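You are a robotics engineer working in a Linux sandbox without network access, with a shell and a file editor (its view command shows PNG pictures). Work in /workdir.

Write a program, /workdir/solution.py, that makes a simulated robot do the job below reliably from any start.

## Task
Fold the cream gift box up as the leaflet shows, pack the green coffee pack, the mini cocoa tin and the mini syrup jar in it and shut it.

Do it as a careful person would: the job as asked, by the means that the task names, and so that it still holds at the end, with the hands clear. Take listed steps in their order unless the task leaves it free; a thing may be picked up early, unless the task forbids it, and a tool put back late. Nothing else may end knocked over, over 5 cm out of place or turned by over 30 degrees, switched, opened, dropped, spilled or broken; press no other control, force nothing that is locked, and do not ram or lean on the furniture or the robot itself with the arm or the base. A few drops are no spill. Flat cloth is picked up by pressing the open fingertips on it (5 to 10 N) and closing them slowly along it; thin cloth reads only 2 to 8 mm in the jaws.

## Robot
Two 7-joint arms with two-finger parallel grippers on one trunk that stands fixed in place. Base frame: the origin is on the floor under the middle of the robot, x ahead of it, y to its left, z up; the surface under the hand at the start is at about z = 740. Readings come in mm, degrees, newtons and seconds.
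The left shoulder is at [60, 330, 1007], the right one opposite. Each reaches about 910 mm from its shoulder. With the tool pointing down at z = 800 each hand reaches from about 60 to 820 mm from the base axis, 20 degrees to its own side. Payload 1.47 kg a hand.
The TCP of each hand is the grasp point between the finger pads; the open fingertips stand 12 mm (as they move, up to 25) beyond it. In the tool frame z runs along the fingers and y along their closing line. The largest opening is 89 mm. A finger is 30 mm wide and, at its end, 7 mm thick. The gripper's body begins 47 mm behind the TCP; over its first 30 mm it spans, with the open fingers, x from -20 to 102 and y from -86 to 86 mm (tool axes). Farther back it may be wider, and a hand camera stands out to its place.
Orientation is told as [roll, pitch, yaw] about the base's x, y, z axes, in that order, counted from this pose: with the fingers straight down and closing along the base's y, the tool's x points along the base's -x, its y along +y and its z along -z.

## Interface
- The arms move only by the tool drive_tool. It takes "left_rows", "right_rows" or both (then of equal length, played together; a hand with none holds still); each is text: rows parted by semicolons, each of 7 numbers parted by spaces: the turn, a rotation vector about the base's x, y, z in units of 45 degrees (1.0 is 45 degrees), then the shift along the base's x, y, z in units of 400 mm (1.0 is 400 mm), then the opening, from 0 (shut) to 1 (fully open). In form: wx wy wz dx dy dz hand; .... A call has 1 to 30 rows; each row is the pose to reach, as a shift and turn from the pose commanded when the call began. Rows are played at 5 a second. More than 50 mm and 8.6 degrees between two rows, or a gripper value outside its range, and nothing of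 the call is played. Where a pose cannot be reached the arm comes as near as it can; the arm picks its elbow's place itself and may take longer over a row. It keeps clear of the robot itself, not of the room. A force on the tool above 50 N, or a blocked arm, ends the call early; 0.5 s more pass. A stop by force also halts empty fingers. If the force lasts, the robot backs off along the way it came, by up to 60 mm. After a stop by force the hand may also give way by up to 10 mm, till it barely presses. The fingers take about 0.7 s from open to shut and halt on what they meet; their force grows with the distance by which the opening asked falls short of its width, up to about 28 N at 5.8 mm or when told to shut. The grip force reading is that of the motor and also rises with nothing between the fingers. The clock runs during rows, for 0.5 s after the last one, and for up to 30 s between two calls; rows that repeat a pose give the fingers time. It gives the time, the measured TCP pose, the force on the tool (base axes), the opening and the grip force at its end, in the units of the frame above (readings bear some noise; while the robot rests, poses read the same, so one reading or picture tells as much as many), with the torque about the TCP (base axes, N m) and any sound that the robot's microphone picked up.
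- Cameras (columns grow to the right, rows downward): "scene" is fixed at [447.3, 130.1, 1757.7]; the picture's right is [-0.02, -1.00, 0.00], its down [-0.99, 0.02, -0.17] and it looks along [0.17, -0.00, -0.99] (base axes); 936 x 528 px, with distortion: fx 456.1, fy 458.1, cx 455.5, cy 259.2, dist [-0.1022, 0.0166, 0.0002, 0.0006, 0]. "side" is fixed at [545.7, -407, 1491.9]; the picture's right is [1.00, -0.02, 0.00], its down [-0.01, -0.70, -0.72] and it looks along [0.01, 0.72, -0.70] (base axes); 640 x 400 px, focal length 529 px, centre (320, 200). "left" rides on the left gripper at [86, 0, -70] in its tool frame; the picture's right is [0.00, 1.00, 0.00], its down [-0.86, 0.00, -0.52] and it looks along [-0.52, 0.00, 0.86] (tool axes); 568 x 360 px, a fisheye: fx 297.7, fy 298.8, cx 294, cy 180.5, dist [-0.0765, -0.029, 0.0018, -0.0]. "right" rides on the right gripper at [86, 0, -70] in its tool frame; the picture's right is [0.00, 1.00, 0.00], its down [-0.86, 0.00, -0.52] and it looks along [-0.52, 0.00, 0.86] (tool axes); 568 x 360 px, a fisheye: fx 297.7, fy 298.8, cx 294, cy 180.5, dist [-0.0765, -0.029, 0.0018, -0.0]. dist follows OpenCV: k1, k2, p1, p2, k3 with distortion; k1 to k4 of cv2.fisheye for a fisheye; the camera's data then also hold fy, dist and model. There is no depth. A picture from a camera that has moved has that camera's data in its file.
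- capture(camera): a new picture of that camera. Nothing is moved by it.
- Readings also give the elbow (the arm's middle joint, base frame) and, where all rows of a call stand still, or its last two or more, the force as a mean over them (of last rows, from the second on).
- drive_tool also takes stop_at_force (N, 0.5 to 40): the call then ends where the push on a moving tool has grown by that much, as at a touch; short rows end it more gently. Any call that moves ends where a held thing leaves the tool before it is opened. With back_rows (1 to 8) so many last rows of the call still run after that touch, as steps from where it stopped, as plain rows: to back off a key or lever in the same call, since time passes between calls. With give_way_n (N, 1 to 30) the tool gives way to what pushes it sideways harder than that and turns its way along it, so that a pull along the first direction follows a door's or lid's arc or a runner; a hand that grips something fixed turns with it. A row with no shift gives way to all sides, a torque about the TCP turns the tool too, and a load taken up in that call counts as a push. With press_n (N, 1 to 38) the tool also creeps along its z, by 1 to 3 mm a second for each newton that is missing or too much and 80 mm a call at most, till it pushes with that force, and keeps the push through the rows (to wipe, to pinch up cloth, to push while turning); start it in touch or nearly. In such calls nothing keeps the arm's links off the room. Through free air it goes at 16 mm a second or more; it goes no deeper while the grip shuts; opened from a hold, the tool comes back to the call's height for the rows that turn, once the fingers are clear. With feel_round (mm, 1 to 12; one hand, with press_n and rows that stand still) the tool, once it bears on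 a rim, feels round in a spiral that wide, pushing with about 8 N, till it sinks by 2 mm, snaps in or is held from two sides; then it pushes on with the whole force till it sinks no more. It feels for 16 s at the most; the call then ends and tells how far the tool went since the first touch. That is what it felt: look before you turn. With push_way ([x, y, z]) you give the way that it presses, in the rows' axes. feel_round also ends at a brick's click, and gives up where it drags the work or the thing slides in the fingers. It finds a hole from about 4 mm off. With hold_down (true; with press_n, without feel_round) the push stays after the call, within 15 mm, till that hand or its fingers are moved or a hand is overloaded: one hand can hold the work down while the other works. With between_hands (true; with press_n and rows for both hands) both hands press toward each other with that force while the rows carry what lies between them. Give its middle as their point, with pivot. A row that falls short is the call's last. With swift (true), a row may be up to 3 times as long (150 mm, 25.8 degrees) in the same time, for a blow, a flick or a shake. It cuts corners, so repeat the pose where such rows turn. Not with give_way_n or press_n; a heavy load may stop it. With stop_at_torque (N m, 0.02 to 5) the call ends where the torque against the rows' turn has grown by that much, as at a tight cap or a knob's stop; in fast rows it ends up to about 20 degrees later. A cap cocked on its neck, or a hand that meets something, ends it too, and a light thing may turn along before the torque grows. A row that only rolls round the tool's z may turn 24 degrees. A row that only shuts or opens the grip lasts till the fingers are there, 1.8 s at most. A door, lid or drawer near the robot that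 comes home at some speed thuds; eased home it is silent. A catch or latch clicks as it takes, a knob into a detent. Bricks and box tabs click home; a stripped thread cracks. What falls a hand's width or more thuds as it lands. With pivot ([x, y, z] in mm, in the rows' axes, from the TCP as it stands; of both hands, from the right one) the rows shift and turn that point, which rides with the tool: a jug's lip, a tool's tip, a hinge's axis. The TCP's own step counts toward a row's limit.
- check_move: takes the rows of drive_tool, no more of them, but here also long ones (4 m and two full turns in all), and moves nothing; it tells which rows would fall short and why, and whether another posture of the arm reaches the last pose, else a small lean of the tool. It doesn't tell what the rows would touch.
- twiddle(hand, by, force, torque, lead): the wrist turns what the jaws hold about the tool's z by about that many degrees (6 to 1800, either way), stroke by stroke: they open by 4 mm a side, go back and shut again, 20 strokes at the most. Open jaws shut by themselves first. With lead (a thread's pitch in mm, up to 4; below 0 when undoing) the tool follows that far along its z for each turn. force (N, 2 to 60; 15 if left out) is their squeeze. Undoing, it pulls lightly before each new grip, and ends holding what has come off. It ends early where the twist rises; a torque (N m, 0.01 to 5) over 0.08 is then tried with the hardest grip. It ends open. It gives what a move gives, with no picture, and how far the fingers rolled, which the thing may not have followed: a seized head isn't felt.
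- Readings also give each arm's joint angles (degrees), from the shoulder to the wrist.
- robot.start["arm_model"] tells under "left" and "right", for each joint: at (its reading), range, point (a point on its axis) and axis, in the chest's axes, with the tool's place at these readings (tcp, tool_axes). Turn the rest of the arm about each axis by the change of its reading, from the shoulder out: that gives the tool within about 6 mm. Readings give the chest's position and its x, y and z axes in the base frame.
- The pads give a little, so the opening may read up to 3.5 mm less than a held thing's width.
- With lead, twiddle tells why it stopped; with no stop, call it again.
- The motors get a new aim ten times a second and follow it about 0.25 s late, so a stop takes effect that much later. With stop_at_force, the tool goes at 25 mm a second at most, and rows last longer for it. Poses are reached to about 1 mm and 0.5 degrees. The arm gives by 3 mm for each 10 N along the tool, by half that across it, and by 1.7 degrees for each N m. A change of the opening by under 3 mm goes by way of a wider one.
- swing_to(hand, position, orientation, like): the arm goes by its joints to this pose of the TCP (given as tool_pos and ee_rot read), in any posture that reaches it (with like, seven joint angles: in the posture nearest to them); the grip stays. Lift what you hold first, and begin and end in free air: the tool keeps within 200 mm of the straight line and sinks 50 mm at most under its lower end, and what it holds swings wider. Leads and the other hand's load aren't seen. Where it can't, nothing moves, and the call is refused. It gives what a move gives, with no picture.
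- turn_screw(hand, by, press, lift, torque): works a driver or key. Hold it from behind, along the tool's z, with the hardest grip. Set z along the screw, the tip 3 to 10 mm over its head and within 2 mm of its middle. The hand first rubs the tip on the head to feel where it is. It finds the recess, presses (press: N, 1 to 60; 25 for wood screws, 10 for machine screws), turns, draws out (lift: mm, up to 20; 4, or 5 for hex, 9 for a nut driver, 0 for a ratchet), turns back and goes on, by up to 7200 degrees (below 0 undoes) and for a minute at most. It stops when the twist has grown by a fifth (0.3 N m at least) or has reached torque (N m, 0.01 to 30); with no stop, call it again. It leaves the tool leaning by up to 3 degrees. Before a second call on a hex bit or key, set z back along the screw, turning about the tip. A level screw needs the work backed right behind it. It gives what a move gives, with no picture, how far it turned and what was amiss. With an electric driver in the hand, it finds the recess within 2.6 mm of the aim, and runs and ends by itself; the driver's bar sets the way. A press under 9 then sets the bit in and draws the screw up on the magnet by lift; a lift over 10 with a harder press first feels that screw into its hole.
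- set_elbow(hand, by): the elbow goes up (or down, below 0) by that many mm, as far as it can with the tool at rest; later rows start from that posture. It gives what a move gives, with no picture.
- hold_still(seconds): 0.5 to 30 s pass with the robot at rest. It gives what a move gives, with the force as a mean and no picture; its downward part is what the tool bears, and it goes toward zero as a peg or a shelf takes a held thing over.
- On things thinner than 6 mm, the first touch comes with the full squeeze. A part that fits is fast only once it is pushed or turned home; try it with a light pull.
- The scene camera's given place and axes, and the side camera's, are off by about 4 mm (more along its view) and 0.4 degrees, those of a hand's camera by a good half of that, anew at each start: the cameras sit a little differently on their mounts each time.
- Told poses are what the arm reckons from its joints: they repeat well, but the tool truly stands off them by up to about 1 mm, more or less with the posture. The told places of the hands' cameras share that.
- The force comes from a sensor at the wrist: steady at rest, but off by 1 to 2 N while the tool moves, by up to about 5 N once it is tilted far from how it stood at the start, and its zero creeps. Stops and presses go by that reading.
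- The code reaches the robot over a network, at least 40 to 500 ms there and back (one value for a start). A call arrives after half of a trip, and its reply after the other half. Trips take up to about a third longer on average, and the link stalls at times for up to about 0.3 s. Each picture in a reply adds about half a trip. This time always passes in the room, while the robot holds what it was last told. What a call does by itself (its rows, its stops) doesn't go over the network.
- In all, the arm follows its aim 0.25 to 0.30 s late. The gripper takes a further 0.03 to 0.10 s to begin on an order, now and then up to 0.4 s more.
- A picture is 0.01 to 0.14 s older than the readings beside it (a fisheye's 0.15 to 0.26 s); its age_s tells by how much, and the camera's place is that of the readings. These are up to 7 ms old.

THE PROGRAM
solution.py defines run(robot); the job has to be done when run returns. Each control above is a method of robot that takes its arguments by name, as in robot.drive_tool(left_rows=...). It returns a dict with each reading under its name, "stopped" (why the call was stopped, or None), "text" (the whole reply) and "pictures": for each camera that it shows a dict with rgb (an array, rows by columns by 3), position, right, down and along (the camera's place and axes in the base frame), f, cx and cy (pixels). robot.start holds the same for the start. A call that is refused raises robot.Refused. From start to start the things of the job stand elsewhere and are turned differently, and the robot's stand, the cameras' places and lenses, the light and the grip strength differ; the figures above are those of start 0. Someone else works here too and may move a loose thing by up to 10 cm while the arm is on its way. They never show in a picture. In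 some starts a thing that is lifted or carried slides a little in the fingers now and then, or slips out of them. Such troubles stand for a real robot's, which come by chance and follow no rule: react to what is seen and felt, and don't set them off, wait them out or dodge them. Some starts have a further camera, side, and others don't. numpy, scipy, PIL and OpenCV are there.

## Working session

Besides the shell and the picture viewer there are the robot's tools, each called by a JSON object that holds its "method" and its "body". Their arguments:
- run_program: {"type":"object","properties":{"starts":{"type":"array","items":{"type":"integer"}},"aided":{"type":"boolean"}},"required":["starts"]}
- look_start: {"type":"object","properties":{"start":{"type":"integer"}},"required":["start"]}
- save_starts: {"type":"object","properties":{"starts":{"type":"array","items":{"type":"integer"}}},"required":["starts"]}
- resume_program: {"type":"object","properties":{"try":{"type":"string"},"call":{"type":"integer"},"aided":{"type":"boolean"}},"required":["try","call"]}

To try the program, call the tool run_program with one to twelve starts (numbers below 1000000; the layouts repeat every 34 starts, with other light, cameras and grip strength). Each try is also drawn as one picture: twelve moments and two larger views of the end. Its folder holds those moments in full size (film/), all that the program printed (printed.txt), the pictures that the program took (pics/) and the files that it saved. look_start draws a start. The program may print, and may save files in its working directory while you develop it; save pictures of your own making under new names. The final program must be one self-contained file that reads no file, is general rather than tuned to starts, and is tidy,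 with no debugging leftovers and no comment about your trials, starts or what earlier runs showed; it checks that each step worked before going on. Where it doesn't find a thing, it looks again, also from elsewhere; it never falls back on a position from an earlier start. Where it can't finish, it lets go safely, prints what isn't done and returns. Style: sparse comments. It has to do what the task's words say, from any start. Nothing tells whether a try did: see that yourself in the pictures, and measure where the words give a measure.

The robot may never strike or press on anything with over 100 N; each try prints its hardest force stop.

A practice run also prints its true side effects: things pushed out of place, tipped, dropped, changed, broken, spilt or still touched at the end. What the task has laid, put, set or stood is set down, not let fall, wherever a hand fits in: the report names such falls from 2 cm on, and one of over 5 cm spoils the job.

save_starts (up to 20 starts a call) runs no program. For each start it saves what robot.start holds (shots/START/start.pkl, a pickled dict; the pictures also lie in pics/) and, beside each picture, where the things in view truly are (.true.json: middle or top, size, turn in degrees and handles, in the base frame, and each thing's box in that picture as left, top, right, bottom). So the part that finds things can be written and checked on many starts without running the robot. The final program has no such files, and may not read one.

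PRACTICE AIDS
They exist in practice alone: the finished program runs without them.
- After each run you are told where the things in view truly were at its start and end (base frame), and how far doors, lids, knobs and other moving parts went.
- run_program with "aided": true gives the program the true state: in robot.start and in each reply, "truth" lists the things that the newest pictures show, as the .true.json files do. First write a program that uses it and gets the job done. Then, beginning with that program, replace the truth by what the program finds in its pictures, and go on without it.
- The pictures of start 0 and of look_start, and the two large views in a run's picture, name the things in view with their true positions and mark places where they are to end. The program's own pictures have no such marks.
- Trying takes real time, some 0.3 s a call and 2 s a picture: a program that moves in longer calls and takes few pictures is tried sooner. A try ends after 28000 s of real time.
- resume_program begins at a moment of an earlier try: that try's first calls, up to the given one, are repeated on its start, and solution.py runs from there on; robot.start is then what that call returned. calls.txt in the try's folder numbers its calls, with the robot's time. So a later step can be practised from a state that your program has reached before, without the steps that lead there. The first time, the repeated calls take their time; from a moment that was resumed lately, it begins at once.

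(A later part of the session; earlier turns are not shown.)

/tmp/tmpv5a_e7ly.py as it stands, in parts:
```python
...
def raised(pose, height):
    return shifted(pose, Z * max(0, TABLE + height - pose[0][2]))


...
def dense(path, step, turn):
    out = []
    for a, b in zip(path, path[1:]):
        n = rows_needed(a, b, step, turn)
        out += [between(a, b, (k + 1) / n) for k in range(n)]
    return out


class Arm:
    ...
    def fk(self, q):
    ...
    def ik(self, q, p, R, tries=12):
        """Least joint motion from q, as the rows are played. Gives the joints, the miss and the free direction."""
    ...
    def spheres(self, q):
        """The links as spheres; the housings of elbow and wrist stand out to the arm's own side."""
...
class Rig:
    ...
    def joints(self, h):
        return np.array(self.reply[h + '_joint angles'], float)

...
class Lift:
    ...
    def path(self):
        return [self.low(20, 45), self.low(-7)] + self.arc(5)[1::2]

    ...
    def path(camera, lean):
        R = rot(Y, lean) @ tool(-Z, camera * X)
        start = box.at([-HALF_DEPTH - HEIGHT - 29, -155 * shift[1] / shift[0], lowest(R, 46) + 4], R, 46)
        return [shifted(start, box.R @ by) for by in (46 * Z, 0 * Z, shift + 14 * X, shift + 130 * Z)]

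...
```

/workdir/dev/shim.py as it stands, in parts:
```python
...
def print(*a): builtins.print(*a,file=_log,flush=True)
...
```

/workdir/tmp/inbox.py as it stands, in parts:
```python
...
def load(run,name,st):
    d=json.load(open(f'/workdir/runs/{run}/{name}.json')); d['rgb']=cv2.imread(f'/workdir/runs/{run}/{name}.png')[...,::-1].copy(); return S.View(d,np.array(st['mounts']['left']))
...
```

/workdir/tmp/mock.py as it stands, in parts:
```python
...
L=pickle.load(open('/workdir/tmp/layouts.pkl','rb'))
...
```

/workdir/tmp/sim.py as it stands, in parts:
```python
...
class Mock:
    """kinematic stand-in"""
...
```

View /workdir/runs/074_start307/film.png

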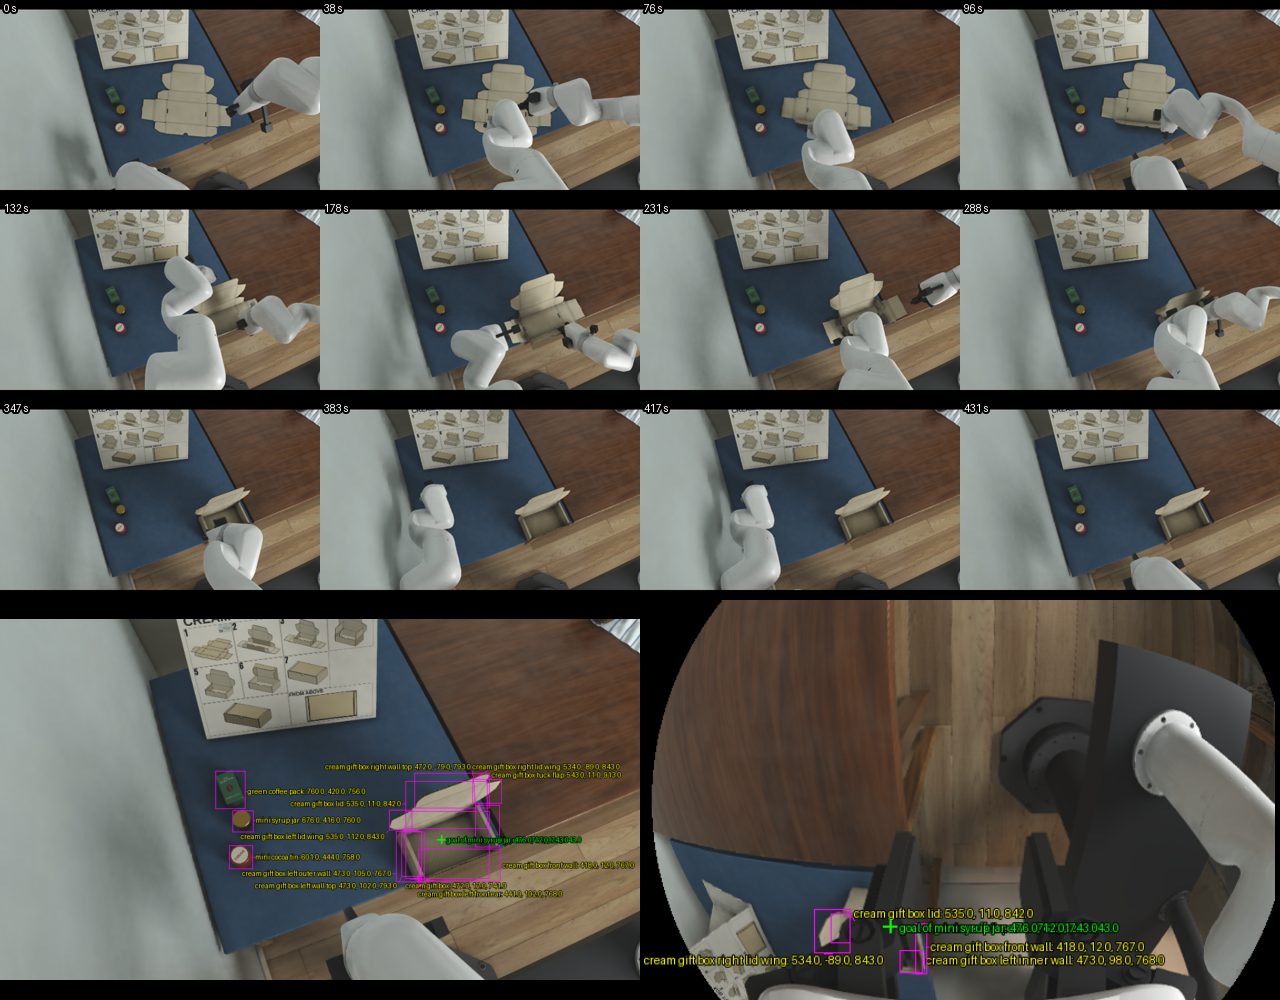

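```bash
cd /workdir && ls runs/074_start307 runs/074_start307/film; ls runs/074_start307/pics | grep -v json | tr '\n' ' '; python3 - <<'E'
import pickle,json
d=pickle.load(open('runs/074_start307/state_218.pkl','rb')); print(d['edges'],d['wall'],d['leaflet'])
for l in open('runs/074_start307/joints.txt'):
    r=json.loads(l)
    if 221<=r[0]<=233: print(r[0],r[1:5])
E
grep -n "def explain" -A28 tmp/sim.py
```

```text
runs/074_start307:
calls.txt
film
film.png
joints.txt
log.txt
pics
printed.txt
solution.py
state_0.pkl
state_10.pkl
state_109.pkl
state_133.pkl
state_181.pkl
state_218.pkl
state_233.pkl
state_266.pkl
state_296.pkl
state_51.pkl
state_92.pkl

runs/074_start307/film:
00_0s.png
01_38s.png
02_76s.png
03_96s.png
04_132s.png
05_178s.png
06_231s.png
07_288s.png
08_347s.png
09_383s.png
10_417s.png
11_431s.png
000_left.png 000_right.png 000_scene.png 000_side.png 005_scene.png 010_left.png 013_left.png 019_scene.png 020_left.png 032_scene.png 033_left.png 058_scene.png 059_left.png 060_scene.png 061_left.png 062_scene.png 063_left.png 064_scene.png 065_left.png 066_scene.png 071_scene.png 072_left.png 080_left.png 081_scene.png 082_left.png 108_scene.png 109_left.png 110_scene.png 111_left.png 128_scene.png 129_left.png 138_scene.png 139_left.png 155_scene.png 156_left.png 157_scene.png 158_left.png 178_scene.png 179_left.png 182_scene.png 183_left.png 208_scene.png 209_left.png 216_scene.png 217_left.png 247_scene.png 248_left.png 249_scene.png 251_left.png 262_scene.png 263_left.png 264_scene.png 268_left.png 272_left.png 296_scene.png 297_left.png 298_scene.png 302_left.png 306_left.png 327_scene.png 328_left.png 329_scene.png (np.float64(418.5), np.float64(-124.5), np.float64(537.0)) 537.0 ([866.0874095970648, 231.83164676327104, 740.0], [[0.9781476007338056, 0.20791169081775931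, 0.0], [-0.20791169081775931, 0.9781476007338056, 0.0], [0.0, 0.0, 0.9999999999999999]])
222 [[-24.8, 35.8, 19.4, 94.3, -20.7, 26.9, -167.9], [751.3, 427.8, 875.8], [-0.1, -25.8, 7.1], [259.1, 402.8, 1215.8]]
224 [[-26.3, 41.1, 20.1, 95.0, -27.0, 21.7, -164.8], [750.3, 429.9, 826.8], [0.0, -25.9, 6.0], [274.1, 416.0, 1195.9]]
225 [[-24.0, 46.4, 16.8, 94.0, -29.7, 16.8, -162.4], [751.6, 428.7, 780.3], [0.2, -26.1, 5.9], [291.8, 417.0, 1173.0]]
226 [[-24.1, 46.4, 17.1, 94.2, -29.7, 16.5, -162.5], [752.2, 426.6, 780.0], [0.0, -26.3, 5.7], [290.8, 416.9, 1173.0]]
227 [[-24.4, 45.2, 17.8, 94.8, -29.7, 17.7, -162.5], [749.6, 423.1, 786.1], [0.0, -25.7, 5.5], [288.0, 416.0, 1177.8]]
228 [[-24.3, 45.5, 17.6, 94.9, -29.9, 17.4, -162.3], [748.9, 423.6, 783.1], [0.1, -25.7, 5.5], [289.0, 416.1, 1177.1]]
229 [[-24.1, 45.8, 17.4, 94.7, -30.0, 17.1, -162.2], [749.0, 423.7, 780.3], [0.1, -25.7, 5.5], [290.1, 416.2, 1175.0]]
230 [[-23.9, 46.0, 17.0, 94.8, -30.3, 16.5, -161.8], [749.6, 424.1, 778.8], [0.1, -26.0, 5.6], [291.1, 416.0, 1174.1]]
231 [[-23.8, 46.0, 16.8, 95.2, -30.4, 16.1, -161.6], [748.3, 423.4, 776.5], [0.1, -26.0, 5.5], [291.1, 415.2, 1174.2]]
232 [[-24.3, 44.9, 17.2, 96.1, -30.3, 16.3, -161.7], [745.8, 423.5, 782.6], [0.1, -26.0, 5.5], [286.9, 415.1, 1179.1]]
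233 [[-24.5, 43.9, 17.7, 96.7, -30.2, 16.9, -161.7], [744.4, 421.6, 789.7], [0.1, -26.0, 5.5], [284.1, 415.1, 1183.9]]
84:def explain(rig,h,path):
85-    print(' now',rig.joints(h).round(),why2(rig,h,rig.joints(h)),why2(rig,h,rig.joints(h),True),'up',along(rig,h,rig.joints(h),[rig.cmd[h],raised(rig.cmd[h],180)]))
86-    print(' first',path[0][0].round(),'other',rig.joints(OTHER[h]).round())
87-    w=raised(path[0],180)
88-    for q in rig.arm[h].postures(*w[:2]): print('  ',q.round(),along(rig,h,q,[w,w],True),'|',along(rig,h,q,[w]+path))
```

```bash
cd /workdir; python3 - <<'E'
import sys; sys.path.insert(0,'tmp')
from mock import *
import json
print(L[1]['edges'], [ (i,round(L[i]['edges'][2]), round(L[i]['edges'][2]-L[i]['edges'][1])) for i in range(34)])
st=pickle.load(open('shots/307/start.pkl','rb')); rig=S.Rig(Mock(st))
a=rig.arm['left']
for l in open('runs/074_start307/joints.txt'):
    r=json.loads(l)
    if r[0] in (222,224,225,226,227,231,243,245,246,247,248,277,278,279,280,281):
        c=a.spheres(np.array(r[1])); print(r[0],(c[:,1]+a.RADII).round()[:11], c[(c[:,1]+a.RADII).argmax()].round())
E
```

```text
[ 422.6 -117.1  532.4] [(0, 487, 662), (1, 532, 650), (2, 483, 656), (3, 539, 658), (4, 586, 658), (5, 485, 656), (6, 539, 656), (7, 539, 662), (8, 540, 658), (9, 539, 656), (10, 537, 652), (11, 491, 664), (12, 531, 646), (13, 488, 658), (14, 586, 652), (15, 487, 658), (16, 584, 652), (17, 489, 656), (18, 493, 664), (19, 586, 656), (20, 639, 658), (21, 537, 662), (22, 488, 664), (23, 487, 656), (24, 491, 658), (25, 484, 652), (26, 492, 668), (27, 532, 652), (28, 539, 662), (29, 589, 662), (30, 587, 658), (31, 535, 656), (32, 542, 662), (33, 538, 656)]Traceback (most recent call last):
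  File "<stdin>", line 5, in <module>
FileNotFoundError: [Errno 2] No such file or directory: 'shots/307/start.pkl'
```

View /workdir/runs/074_start307/pics/000_scene.png

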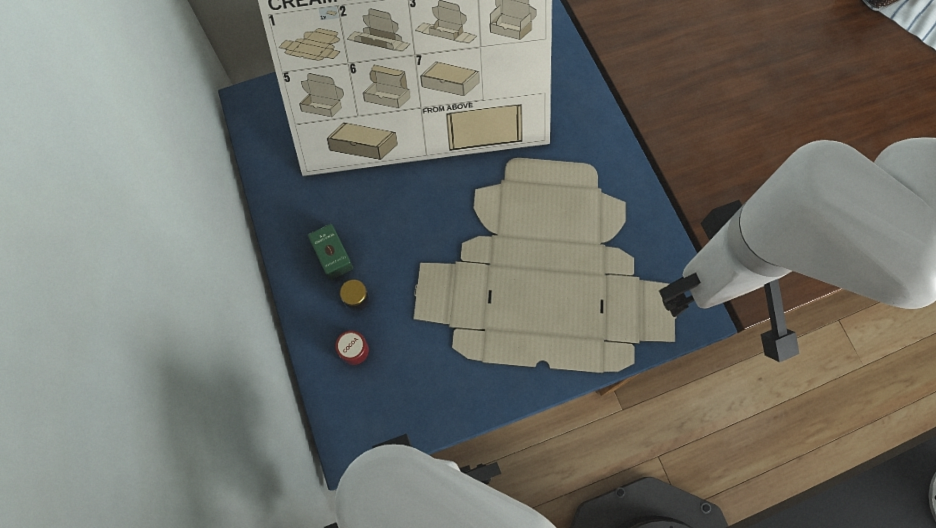

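```bash
cd /workdir && python3 - <<'E'
import sys; sys.path.insert(0,'tmp')
from mock import *
import json
st=pickle.load(open('shots/1/start.pkl','rb')); rig=S.Rig(Mock(st))
a=rig.arm['left']
for l in open('runs/074_start307/joints.txt'):
    r=json.loads(l)
    if r[0] in (222,224,225,226,227,228,229,230,231,232,233,237,243,245,246,247,248,249,250,277,278,279,280,281):
        c=a.spheres(np.array(r[1])); t,R,P,A=a.fk(np.array(r[1])); print(r[0],r[1],(c[:,1]+a.RADII).round()[:11], c[(c[:,1]+a.RADII).argmax()].round(),'el',P[3].round(),r[4], (t-r[2]).round())
E
cat runs/074_start307/printed.txt | head
```

```text
  File "<stdin>", line 4, in <module>
FileNotFoundError: [Errno 2] No such file or directory: 'shots/1/start.pkl'
```

```bash
cd /workdir && ls shots | tr '\n' ' '; ls shots/* -d | wc -l; sed -n 1,40p tmp/sim.py
```

```text
0 1 10 11 12 13 14 15 16 17 18 19 2 20 21 22 23 24 25 26 27 28 29 3 30 300 301 302 303 304 305 306 307 308 309 31 310 311 312 313 314 315 316 317 318 319 32 320 321 322 323 324 325 326 327 328 329 33 330 331 332 333 334 335 336 337 338 339 340 341 342 343 344 345 346 347 348 349 350 351 352 353 354 355 356 357 358 359 4 5 6 7 8 9 94
import sys,os,json; sys.path.insert(0,'/workdir'); os.chdir('/workdir/tmp')
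from solution import *
import builtins; print=builtins.print
def fromlog(run,i=-1):
    r=json.loads(open(f'/workdir/runs/{run}/joints.txt').read().split('\n')[:-1][i])
    s={'chest position':[0,0,1007.],'arm_model':MODEL}
    for j,h in enumerate(HANDS):
        for k,n in enumerate(('_joint angles','_tool_pos','_ee_rot','_elbow','_force','_finger_gap')): s[h+n]=r[1+6*j+k]
    class R: start=s
    return Rig(R)
def survey(rig,h,path,verbose=True):
    rig.mind(OTHER[h],[]); arm=rig.arm[h]; res=[]
    for q0 in arm.postures(*path[0][:2]):
        c,q=rig.rehearse(h,q0,path[:1]+path); res.append(c)
        if verbose: print(round(c),q0.round(),q.round())
    return max(res,default=-999)
def handpts(gap):
    """points on the hand's hull (tool frame)"""
    t=tip(gap)[2]; P=[]
    for s in(-1,1):
        for d,xw,th in((0,15,6),(10,15,6),(10,8,13),(25,15,6),(40,8,13),(40,15,6),(55,12,20)):
            for x in(-xw,0,xw): P+= [[x,s*(gap/2+th),t-d],[x,s*gap/2,t-d]]
        for d in(58,72): P+=[[x,s*(52+gap*.3),23.7-d] for x in(-12,12)]
    for d in(70,85,100,120,150):
        P+=[[x,y,23.7-d] for x in(-20,0,37) for y in(-52,-26,0,26,52)]
    P+=[[x,y,23.7-d] for x in(-58,-33) for y in(-25,25) for d in(108,146)]
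    P+=[[86+x,y,-70+z] for x in(-18,18) for y in(-18,18) for z in(-18,18)]
    return np.array(P,float)
def dist(pose,solids):
    P=pose[0]+handpts(pose[2])@pose[1].T; out=[]
    for f,lo,hi in solids:
        p=f.into(P); d=np.linalg.norm(p-np.clip(p,lo,hi),axis=1); out.append(d.min())
    return np.round(out,1),round(P[:,2].min()-TABLE,1)
def why(rig,h,q,transit=False):
    arm=rig.arm[h]; c,r,n=arm.spheres(q),arm.RADII,arm.LINKS
    apart=np.linalg.norm(c[:,None]-rig.others[0][None],axis=2)-r[:,None]-r[None]-20; apart[n:,n:]+=35 if transit else 60
    return dict(lim=round((3*np.minimum(q-arm.low,arm.high-q)).min()),wall=round((rig.wall-c[:,1]-r).min()),table=round((c[:n,2]-r[:n]-TABLE).min()),apart=(round(apart.min()),tuple(map(int,np.unravel_index(apart.argmin(),apart.shape)))),sing=round(3*np.hypot(q[[1,5]],(np.abs(q[[2,4]])-90)/2).min()-30))
class Refused(Exception): pass
class Mock:
    """kinematic stand-in"""
```

```bash
cd /workdir && python3 - <<'E'
import sys; sys.path.insert(0,'/workdir/tmp')
from mock import *
import json
st=pickle.load(open('/workdir/shots/307/start.pkl','rb')); rig=S.Rig(Mock(st))
a=rig.arm['left']
for l in open('/workdir/runs/074_start307/joints.txt'):
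    r=json.loads(l)
    if r[0] in (222,224,225,226,227,228,229,230,231,232,233,237,243,245,246,247,248,249,250,277,278,279,280,281):
        c=a.spheres(np.array(r[1])); t,R,P,A=a.fk(np.array(r[1])); print(r[0],r[1],(c[:,1]+a.RADII).round()[:11], c[(c[:,1]+a.RADII).argmax()].round(),'el',P[3].round(),r[4], (t-r[2]).round())
E
cd /workdir/runs/074_start307; python3 -c "
import cv2,numpy as np
a=cv2.imread('film/09_383s.png'); b=cv2.imread('film/10_417s.png'); print(a.shape); cv2.imwrite('/workdir/tmp/a.png',cv2.resize(a[100:,150:650],None,fx=2,fy=2))"
```

```text
222 [-24.8, 35.8, 19.4, 94.3, -20.7, 26.9, -167.9] [431. 437. 461. 525. 523. 486. 472. 522. 526. 478. 469.] [ 580.  480. 1071.] el [ 259.  403. 1216.] [259.1, 402.8, 1215.8] [-0. -0.  0.]
224 [-26.3, 41.1, 20.1, 95.0, -27.0, 21.7, -164.8] [435. 446. 474. 537. 538. 500. 485. 532. 535. 487. 473.] [ 316.  486. 1238.] el [ 274.  416. 1195.] [274.1, 416.0, 1195.9] [ 0.  0. -1.]
225 [-24.0, 46.4, 16.8, 94.0, -29.7, 16.8, -162.4] [435. 447. 475. 538. 539. 502. 487. 533. 537. 490. 472.] [ 336.  487. 1212.] el [ 292.  417. 1173.] [291.8, 417.0, 1173.0] [ 0.  1. -2.]
226 [-24.1, 46.4, 17.1, 94.2, -29.7, 16.5, -162.5] [436. 447. 475. 538. 539. 501. 486. 532. 535. 488. 471.] [ 337.  487. 1211.] el [ 292.  417. 1173.] [290.8, 416.9, 1173.0] [-0. -0. -1.]
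227 [-24.4, 45.2, 17.8, 94.8, -29.7, 17.7, -162.5] [435. 446. 474. 537. 538. 500. 484. 530. 532. 486. 468.] [ 333.  486. 1217.] el [ 288.  416. 1178.] [288.0, 416.0, 1177.8] [0. 1. 0.]
228 [-24.3, 45.5, 17.6, 94.9, -29.9, 17.4, -162.3] [435. 446. 474. 537. 539. 500. 484. 530. 532. 486. 468.] [ 334.  487. 1215.] el [ 289.  416. 1177.] [289.0, 416.1, 1177.1] [-0. -0. -1.]
229 [-24.1, 45.8, 17.4, 94.7, -30.0, 17.1, -162.2] [435. 446. 474. 537. 538. 500. 484. 530. 532. 486. 467.] [ 335.  486. 1214.] el [ 290.  416. 1175.] [290.1, 416.2, 1175.0] [ 1. -0.  1.]
230 [-23.9, 46.0, 17.0, 94.8, -30.3, 16.5, -161.8] [435. 446. 474. 537. 538. 500. 484. 530. 533. 486. 468.] [ 336.  486. 1213.] el [ 291.  416. 1174.] [291.1, 416.0, 1174.1] [ 0. -0. -0.]
231 [-23.8, 46.0, 16.8, 95.2, -30.4, 16.1, -161.6] [435. 446. 473. 536. 538. 499. 484. 530. 532. 486. 467.] [ 337.  486. 1213.] el [ 291.  415. 1174.] [291.1, 415.2, 1174.2] [-0. -0. -0.]
232 [-24.3, 44.9, 17.2, 96.1, -30.3, 16.3, -161.7] [435. 446. 474. 537. 538. 500. 484. 530. 533. 487. 468.] [ 333.  486. 1218.] el [ 287.  416. 1179.] [286.9, 415.1, 1179.1] [-0.  1. -0.]
233 [-24.5, 43.9, 17.7, 96.7, -30.2, 16.9, -161.7] [435. 445. 473. 536. 537. 498. 482. 528. 531. 484. 465.] [ 330.  485. 1222.] el [ 284.  415. 1183.] [284.1, 415.1, 1183.9] [-0. -0. -1.]
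237 [-7.8, 32.8, 5.3, 86.7, -29.1, 44.5, -120.3] [414. 402. 411. 477. 460. 425. 413. 459. 466. 423. 404.] [ 257.  421. 1222.] el [ 261.  353. 1225.] [260.9, 353.1, 1224.9] [-0.  1. -0.]
243 [-21.0, 33.9, 15.7, 96.6, -18.8, 25.2, -166.4] [427. 428. 448. 513. 507. 471. 458. 508. 513. 466. 456.] [ 575.  467. 1072.] el [ 257.  390. 1222.] [257.1, 390.0, 1221.8] [ 0.  1. -0.]
245 [-26.2, 41.0, 20.4, 95.4, -27.2, 21.3, -165.2] [435. 445. 473. 536. 537. 498. 482. 529. 531. 484. 469.] [ 316.  485. 1238.] el [ 274.  415. 1196.] [274.0, 414.9, 1196.0] [ 0. -0.  1.]
246 [-23.9, 46.3, 16.9, 94.8, -30.1, 16.0, -162.6] [435. 446. 474. 537. 538. 500. 485. 531. 533. 487. 468.] [ 337.  486. 1211.] el [ 292.  416. 1173.] [292.0, 415.8, 1172.9] [0. 0. 0.]
247 [-23.8, 46.3, 16.8, 94.8, -30.2, 16.0, -162.5] [435. 446. 474. 537. 538. 500. 484. 530. 533. 487. 468.] [ 337.  486. 1211.] el [ 292.  416. 1173.] [292.0, 415.8, 1172.9] [0. 0. 0.]
248 [-26.2, 41.8, 20.2, 95.7, -28.5, 20.2, -164.3] [435. 446. 474. 537. 539. 500. 484. 529. 531. 485. 468.] [ 319.  487. 1234.] el [ 276.  416. 1193.] [276.0, 416.1, 1192.0] [0. 0. 1.]
249 [-26.0, 42.1, 19.9, 95.6, -28.7, 19.9, -164.0] [435. 446. 474. 537. 539. 500. 484. 530. 532. 485. 468.] [ 320.  487. 1232.] el [ 277.  416. 1191.] [276.9, 416.1, 1191.0] [ 0.  0. -0.]
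250 [-25.9, 42.4, 19.7, 95.5, -28.9, 19.6, -163.9] [435. 447. 474. 537. 539. 500. 484. 530. 532. 486. 469.] [ 321.  487. 1231.] el [ 278.  416. 1190.] [278.0, 416.1, 1190.1] [0. 1. 0.]
278 [-26.5, 41.6, 21.2, 94.8, -27.1, 21.7, -165.8] [435. 446. 474. 537. 539. 499. 482. 528. 529. 482. 467.] [ 318.  487. 1235.] el [ 275.  416. 1194.] [274.8, 416.0, 1194.1] [-0. -1. -1.]
279 [-24.2, 46.8, 17.8, 93.8, -29.9, 16.7, -163.4] [436. 447. 475. 538. 540. 501. 484. 530. 532. 485. 467.] [ 338.  488. 1209.] el [ 293.  417. 1171.] [292.9, 416.9, 1171.0] [ 0.  1. -1.]
280 [-24.0, 46.8, 17.6, 93.9, -30.2, 16.5, -163.3] [435. 446. 474. 537. 539. 500. 484. 529. 531. 485. 466.] [ 338.  487. 1209.] el [ 293.  416. 1171.] [293.0, 416.0, 1171.2] [ 0.  0. -1.]
281 [-25.8, 43.1, 20.1, 94.5, -28.8, 20.2, -164.4] [435. 447. 475. 538. 539. 500. 483. 529. 531. 484. 467.] [ 324.  487. 1228.] el [ 281.  417. 1187.] [279.9, 417.0, 1187.1] [ 0.  1. -0.]
(400, 640, 3)
```

View /workdir/tmp/a.png

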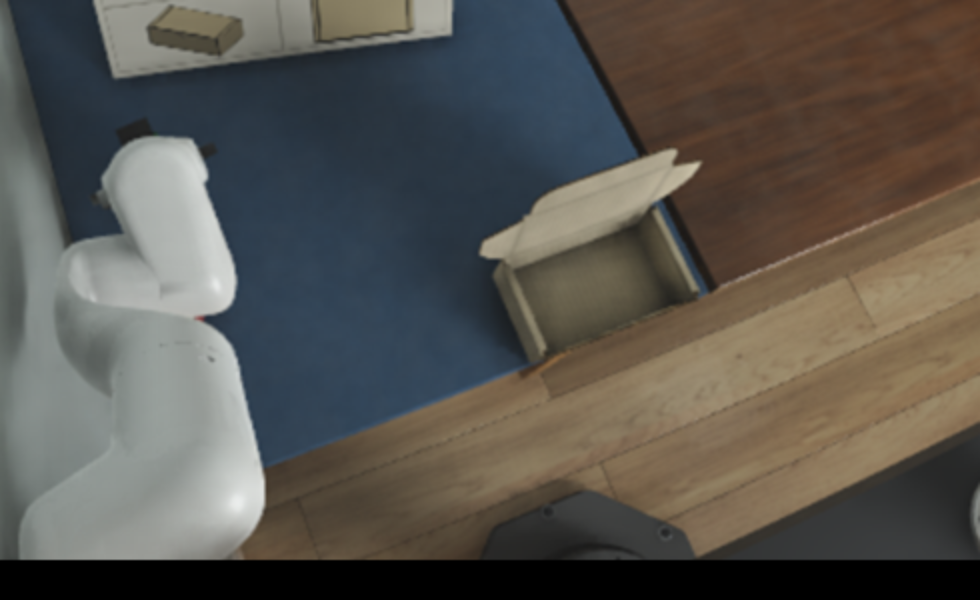

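```bash
cd /workdir && python3 - <<'E'
import sys; sys.path.insert(0,'/workdir/tmp')
from mock import *
import json
from scipy.spatial.transform import Rotation
st=pickle.load(open('/workdir/shots/307/start.pkl','rb')); rig=S.Rig(Mock(st))
a=rig.arm['left']
R_={}
for l in open('/workdir/runs/074_start307/joints.txt'):
    r=json.loads(l); R_[r[0]]=r
ks=sorted(R_)
pose=lambda r:(np.array(r[2]),Rotation.from_euler('xyz',r[3],degrees=True).as_matrix()@S.DOWN,0)
for i,j in ((217,222),(222,224),(224,225),(242,243),(243,245),(275,276),(276,278)):
    if i not in R_: i=max(k for k in ks if k<i)
    q=np.array(R_[i][1])
    path=[pose(R_[i]),pose(R_[j])]
    if i<=217: path=[path[0],S.raised(path[0],110),path[1]]
    for p in S.dense(path,20,5): q=a.ik(q,*p[:2])[0]
    y=lambda q:(a.spheres(q)[:,1]+a.RADII).max()
    print(i,j,R_[i][1],'pred',q.round(1),round(y(q)),'real',R_[j][1],round(y(np.array(R_[j][1]))))
E
grep -n "" runs/074_start307/calls.txt | sed -n '244,258p' | cut -c1-200
```

```text
217 222 [4.7, -5.0, 28.7, 145.1, -14.2, 26.2, -134.9] pred [ -19.7   34.8   13.3   94.8  -13.9   25.8 -172.2] 521 real [-24.8, 35.8, 19.4, 94.3, -20.7, 26.9, -167.9] 526
222 224 [-24.8, 35.8, 19.4, 94.3, -20.7, 26.9, -167.9] pred [ -24.    40.4   17.4   95.4  -23.    21.  -167.4] 532 real [-26.3, 41.1, 20.1, 95.0, -27.0, 21.7, -164.8] 538
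224 225 [-26.3, 41.1, 20.1, 95.0, -27.0, 21.7, -164.8] pred [ -23.7   46.    16.5   94.3  -29.5   16.7 -162.4] 538 real [-24.0, 46.4, 16.8, 94.0, -29.7, 16.8, -162.4] 539
242 243 [-17.4, 30.1, 12.0, 94.3, -11.9, 30.9, -171.3] pred [ -16.7   33.2   10.9   97.   -13.3   24.5 -170. ] 508 real [-21.0, 33.9, 15.7, 96.6, -18.8, 25.2, -166.4] 513
243 245 [-21.0, 33.9, 15.7, 96.6, -18.8, 25.2, -166.4] pred [ -22.    40.    15.6   96.   -20.2   20.1 -169.7] 526 real [-26.2, 41.0, 20.4, 95.4, -27.2, 21.3, -165.2] 537
275 276 [-28.8, 27.1, 27.4, 86.2, -17.4, 44.1, -169.8] pred [ -26.    35.2   21.8   95.9  -24.6   26.3 -163.7] 526 real [-26.2, 35.4, 22.0, 95.7, -24.9, 26.4, -163.5] 527
276 278 [-26.2, 35.4, 22.0, 95.7, -24.9, 26.4, -163.5] pred [ -26.4   41.5   21.1   94.9  -26.8   21.6 -166. ] 538 real [-26.5, 41.6, 21.2, 94.8, -27.1, 21.7, -165.8] 539
244:244 373.1 s capture
245:245 375.1 s drive_tool
246:246 377.7 s drive_tool
247:247 378.8 s drive_tool
248:248 380.0 s drive_tool
249:249 380.8 s drive_tool
250:250 381.5 s drive_tool
251:251 382.3 s drive_tool
252:252 383.1 s drive_tool
253:253 383.8 s drive_tool
254:254 384.6 s drive_tool
255:255 385.3 s drive_tool
256:256 386.1 s drive_tool
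257:257 386.8 s drive_tool
258:258 387.6 s drive_tool
```

```bash
cd /workdir && sed -n 40,83p tmp/sim.py; python3 - <<'E'
import json,glob,numpy as np
lo=np.array([-175,-116,-175,-3,-175,-95,-175]);hi=np.array([175,118,175,181,175,178,175])
from collections import Counter
C=Counter()
for f in sorted(glob.glob('/workdir/runs/07[0-4]*/joints.txt')+glob.glob('/workdir/runs/06[5-9]*/joints.txt')):
    m={}
    for l in open(f):
        r=json.loads(l)
        for h,q in(('L',r[1]),('R',r[7])):
            d=np.minimum(np.array(q)-lo,hi-np.array(q)); k=d.argmin()
            if d[k]<12: m.setdefault((h,int(k)+1),[]).append((round(d[k]),r[0]))
    print(f.split('/')[3],{k:(min(v),len(v)) for k,v in m.items()})
E
```

```text
    """kinematic stand-in"""
    Refused=Refused
    def __init__(s,start):
        s.start=dict(start); rig=Rig(s); s.arm=rig.arm; s.q={h:rig.joints(h) for h in HANDS}; s.c=dict(rig.cmd); s.t=0; s.trace=[]; s.hook=None
    def reply(s):
        r={'stopped':None,'t':s.t,'pictures':{}}
        for h in HANDS:
            p,R,g=s.c[h]
            r.update({h+'_tool_pos':p,h+'_ee_rot':Rotation.from_matrix(R@DOWN.T).as_euler('xyz',degrees=True).tolist(),h+'_finger_gap':g,h+'_force':[0,0,0],h+'_joint angles':s.q[h].tolist()})
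            r[h+'_tool_pos']=p.tolist(); r[h+'_elbow']=[0,0,0]
        return r
    def drive_tool(s,**kw):
        rows={h:np.array([r.split() for r in kw[h+'_rows'].split(';')],float) for h in HANDS if h+'_rows' in kw}; c0=dict(s.c)
        for i in range(len(next(iter(rows.values())))):
            for h,r in rows.items():
                r=r[i]; s.c[h]=(c0[h][0]+400*r[3:6],Rotation.from_rotvec(np.radians(45*r[:3])).as_matrix()@c0[h][1],r[6]*SPAN)
                s.q[h],miss,_=s.arm[h].ik(s.q[h],*s.c[h][:2])
                if s.hook: s.hook(h,s.q,s.c,miss)
            s.t+=.2
        s.t+=.7; return s.reply()
    def swing_to(s,hand,position,orientation,like):
        s.c[hand]=(np.array(position),Rotation.from_euler('xyz',orientation,degrees=True).as_matrix()@DOWN,s.c[hand][2]); s.q[hand]=np.array(like); s.t+=5; return s.reply()
    def hold_still(s,seconds): return s.reply()
def mocked(run,i=-1):
    import solution
    solution.snap=lambda *a:None; solution.st=lambda *a:None; solution.print=print
    return Rig(Mock(fromlog(run,i).reply))
def why2(rig,h,q,transit=False):
    arm=rig.arm[h]; c,r,n=arm.spheres(q),arm.RADII,arm.LINKS
    apart=np.linalg.norm(c[:,None]-rig.others[:,None],axis=3)-r[:,None]-r-20; apart[:,n:,n:]+=35 if transit else 60
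    lim=3*np.minimum(q-arm.low,arm.high-q)
    d={'lim%d'%(lim.argmin()+1):lim.min(),'wall%d'%(c[:,1]+r).argmax():(rig.wall-c[:,1]-r).min(),'table':(c[:n,2]-r[:n]-TABLE).min(),'apart%s'%(tuple(map(int,np.unravel_index(apart.argmin(),apart.shape)[1:])),):apart.min(),'sing':3*np.hypot(q[[1,5]],(np.abs(q[[2,4]])-90)/2).min()-30}
    d['mast']=(np.linalg.norm(c[:,:2]-MAST,axis=1)-r-35).min()
    if rig.leaflet: d['leaflet']=(rig.from_leaflet(c)-r).min()
    if transit:
        d['low']=(c[:,2]-r-TABLE-25).min()
        for k,(f,lo,hi) in enumerate(rig.solids): p=f.into(c); d['solid%d'%k]=(np.linalg.norm(p-np.clip(p,lo,hi),axis=1)-r+10).min()
    k=min(d,key=d.get); return d[k],k
def along(rig,h,q,path,transit=False):
    w=(1e9,'',0); P=dense(path,45,15)
    for j,p in enumerate(P):
        q,miss,_=rig.arm[h].ik(q,*p[:2]); v,k=why2(rig,h,q,transit) if miss<2 else (-500,'reach')
        if v<w[0]: w=(v,k,j)
    return '%.0f %s @%d/%d'%(*w,len(P))
065_start102 {('L', 7): ((11, 137), 3), ('R', 7): ((6, 384), 7), ('R', 1): ((8, 390), 1)}
065_start107 {('L', 7): ((11, 40), 1), ('R', 7): ((6, 201), 1), ('L', 4): ((11, 258), 5)}
065_start109 {('R', 7): ((8, 367), 6), ('L', 7): ((9, 169), 5)}
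065_start113 {('R', 7): ((-2, 116), 4), ('L', 7): ((-2, 140), 3), ('L', 4): ((10, 456), 3)}
065_start122 {('R', 7): ((9, 45), 2), ('L', 3): ((6, 130), 20), ('L', 7): ((6, 270), 15)}
065_start123 {('R', 7): ((12, 65), 1), ('L', 7): ((8, 152), 4)}
065_start133 {('L', 7): ((11, 5), 2), ('R', 1): ((6, 87), 13)}
065_start134 {('R', 7): ((8, 40), 5), ('L', 7): ((6, 132), 4)}
066_start123 {}
067_start123 {('L', 7): ((5, 343), 16)}
068_start105 {('L', 7): ((2, 153), 9), ('R', 7): ((8, 354), 1)}
068_start116 {('L', 7): ((1, 41), 4), ('L', 3): ((12, 149), 18), ('R', 7): ((8, 353), 1)}
068_start117 {('L', 7): ((-2, 140), 9), ('R', 7): ((4, 408), 3)}
068_start118 {('L', 7): ((7, 240), 7), ('R', 7): ((9, 325), 1)}
068_start119 {('L', 7): ((-1, 253), 8), ('R', 7): ((8, 201), 4), ('R', 1): ((11, 400), 1)}
068_start125 {('L', 7): ((7, 0), 7), ('R', 7): ((6, 198), 1)}
068_start128 {('L', 7): ((7, 226), 9), ('R', 7): ((-2, 107), 10)}
068_start131 {('L', 7): ((7, 41), 1), ('R', 7): ((8, 362), 2)}
072_start310 {('L', 7): ((6, 296), 4), ('R', 7): ((10, 358), 1)}
072_start324 {('L', 7): ((-1, 132), 3), ('R', 7): ((6, 192), 1)}
072_start325 {('L', 7): ((9, 290), 4), ('R', 7): ((8, 348), 4)}
072_start329 {('R', 7): ((7, 194), 1)}
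072_start330 {('R', 7): ((-1, 377), 8)}
072_start331 {('R', 7): ((6, 361), 10), ('L', 7): ((12, 135), 3)}
072_start333 {('L', 7): ((2, 243), 17), ('R', 7): ((8, 360), 3)}
072_start334 {('L', 7): ((0, 133), 3)}
072_start336 {('L', 7): ((12, 182), 1), ('R', 7): ((8, 328), 1)}
072_start339 {('L', 7): ((9, 180), 3), ('R', 7): ((8, 347), 3)}
072_start342 {('R', 7): ((1, 411), 4)}
072_start350 {('L', 7): ((3, 273), 17), ('R', 7): ((9, 395), 3)}
073_start350 {}
074_start307 {('L', 7): ((-1, 39), 38)}
074_start314 {('L', 7): ((9, 210), 1), ('R', 7): ((9, 386), 1)}
074_start315 {('L', 7): ((-1, 134), 9), ('R', 7): ((10, 110), 3)}
074_start325 {('L', 7): ((10, 5), 2), ('R', 7): ((9, 349), 2)}
074_start329 {('L', 7): ((-2, 138), 3), ('R', 7): ((7, 196), 1)}
```

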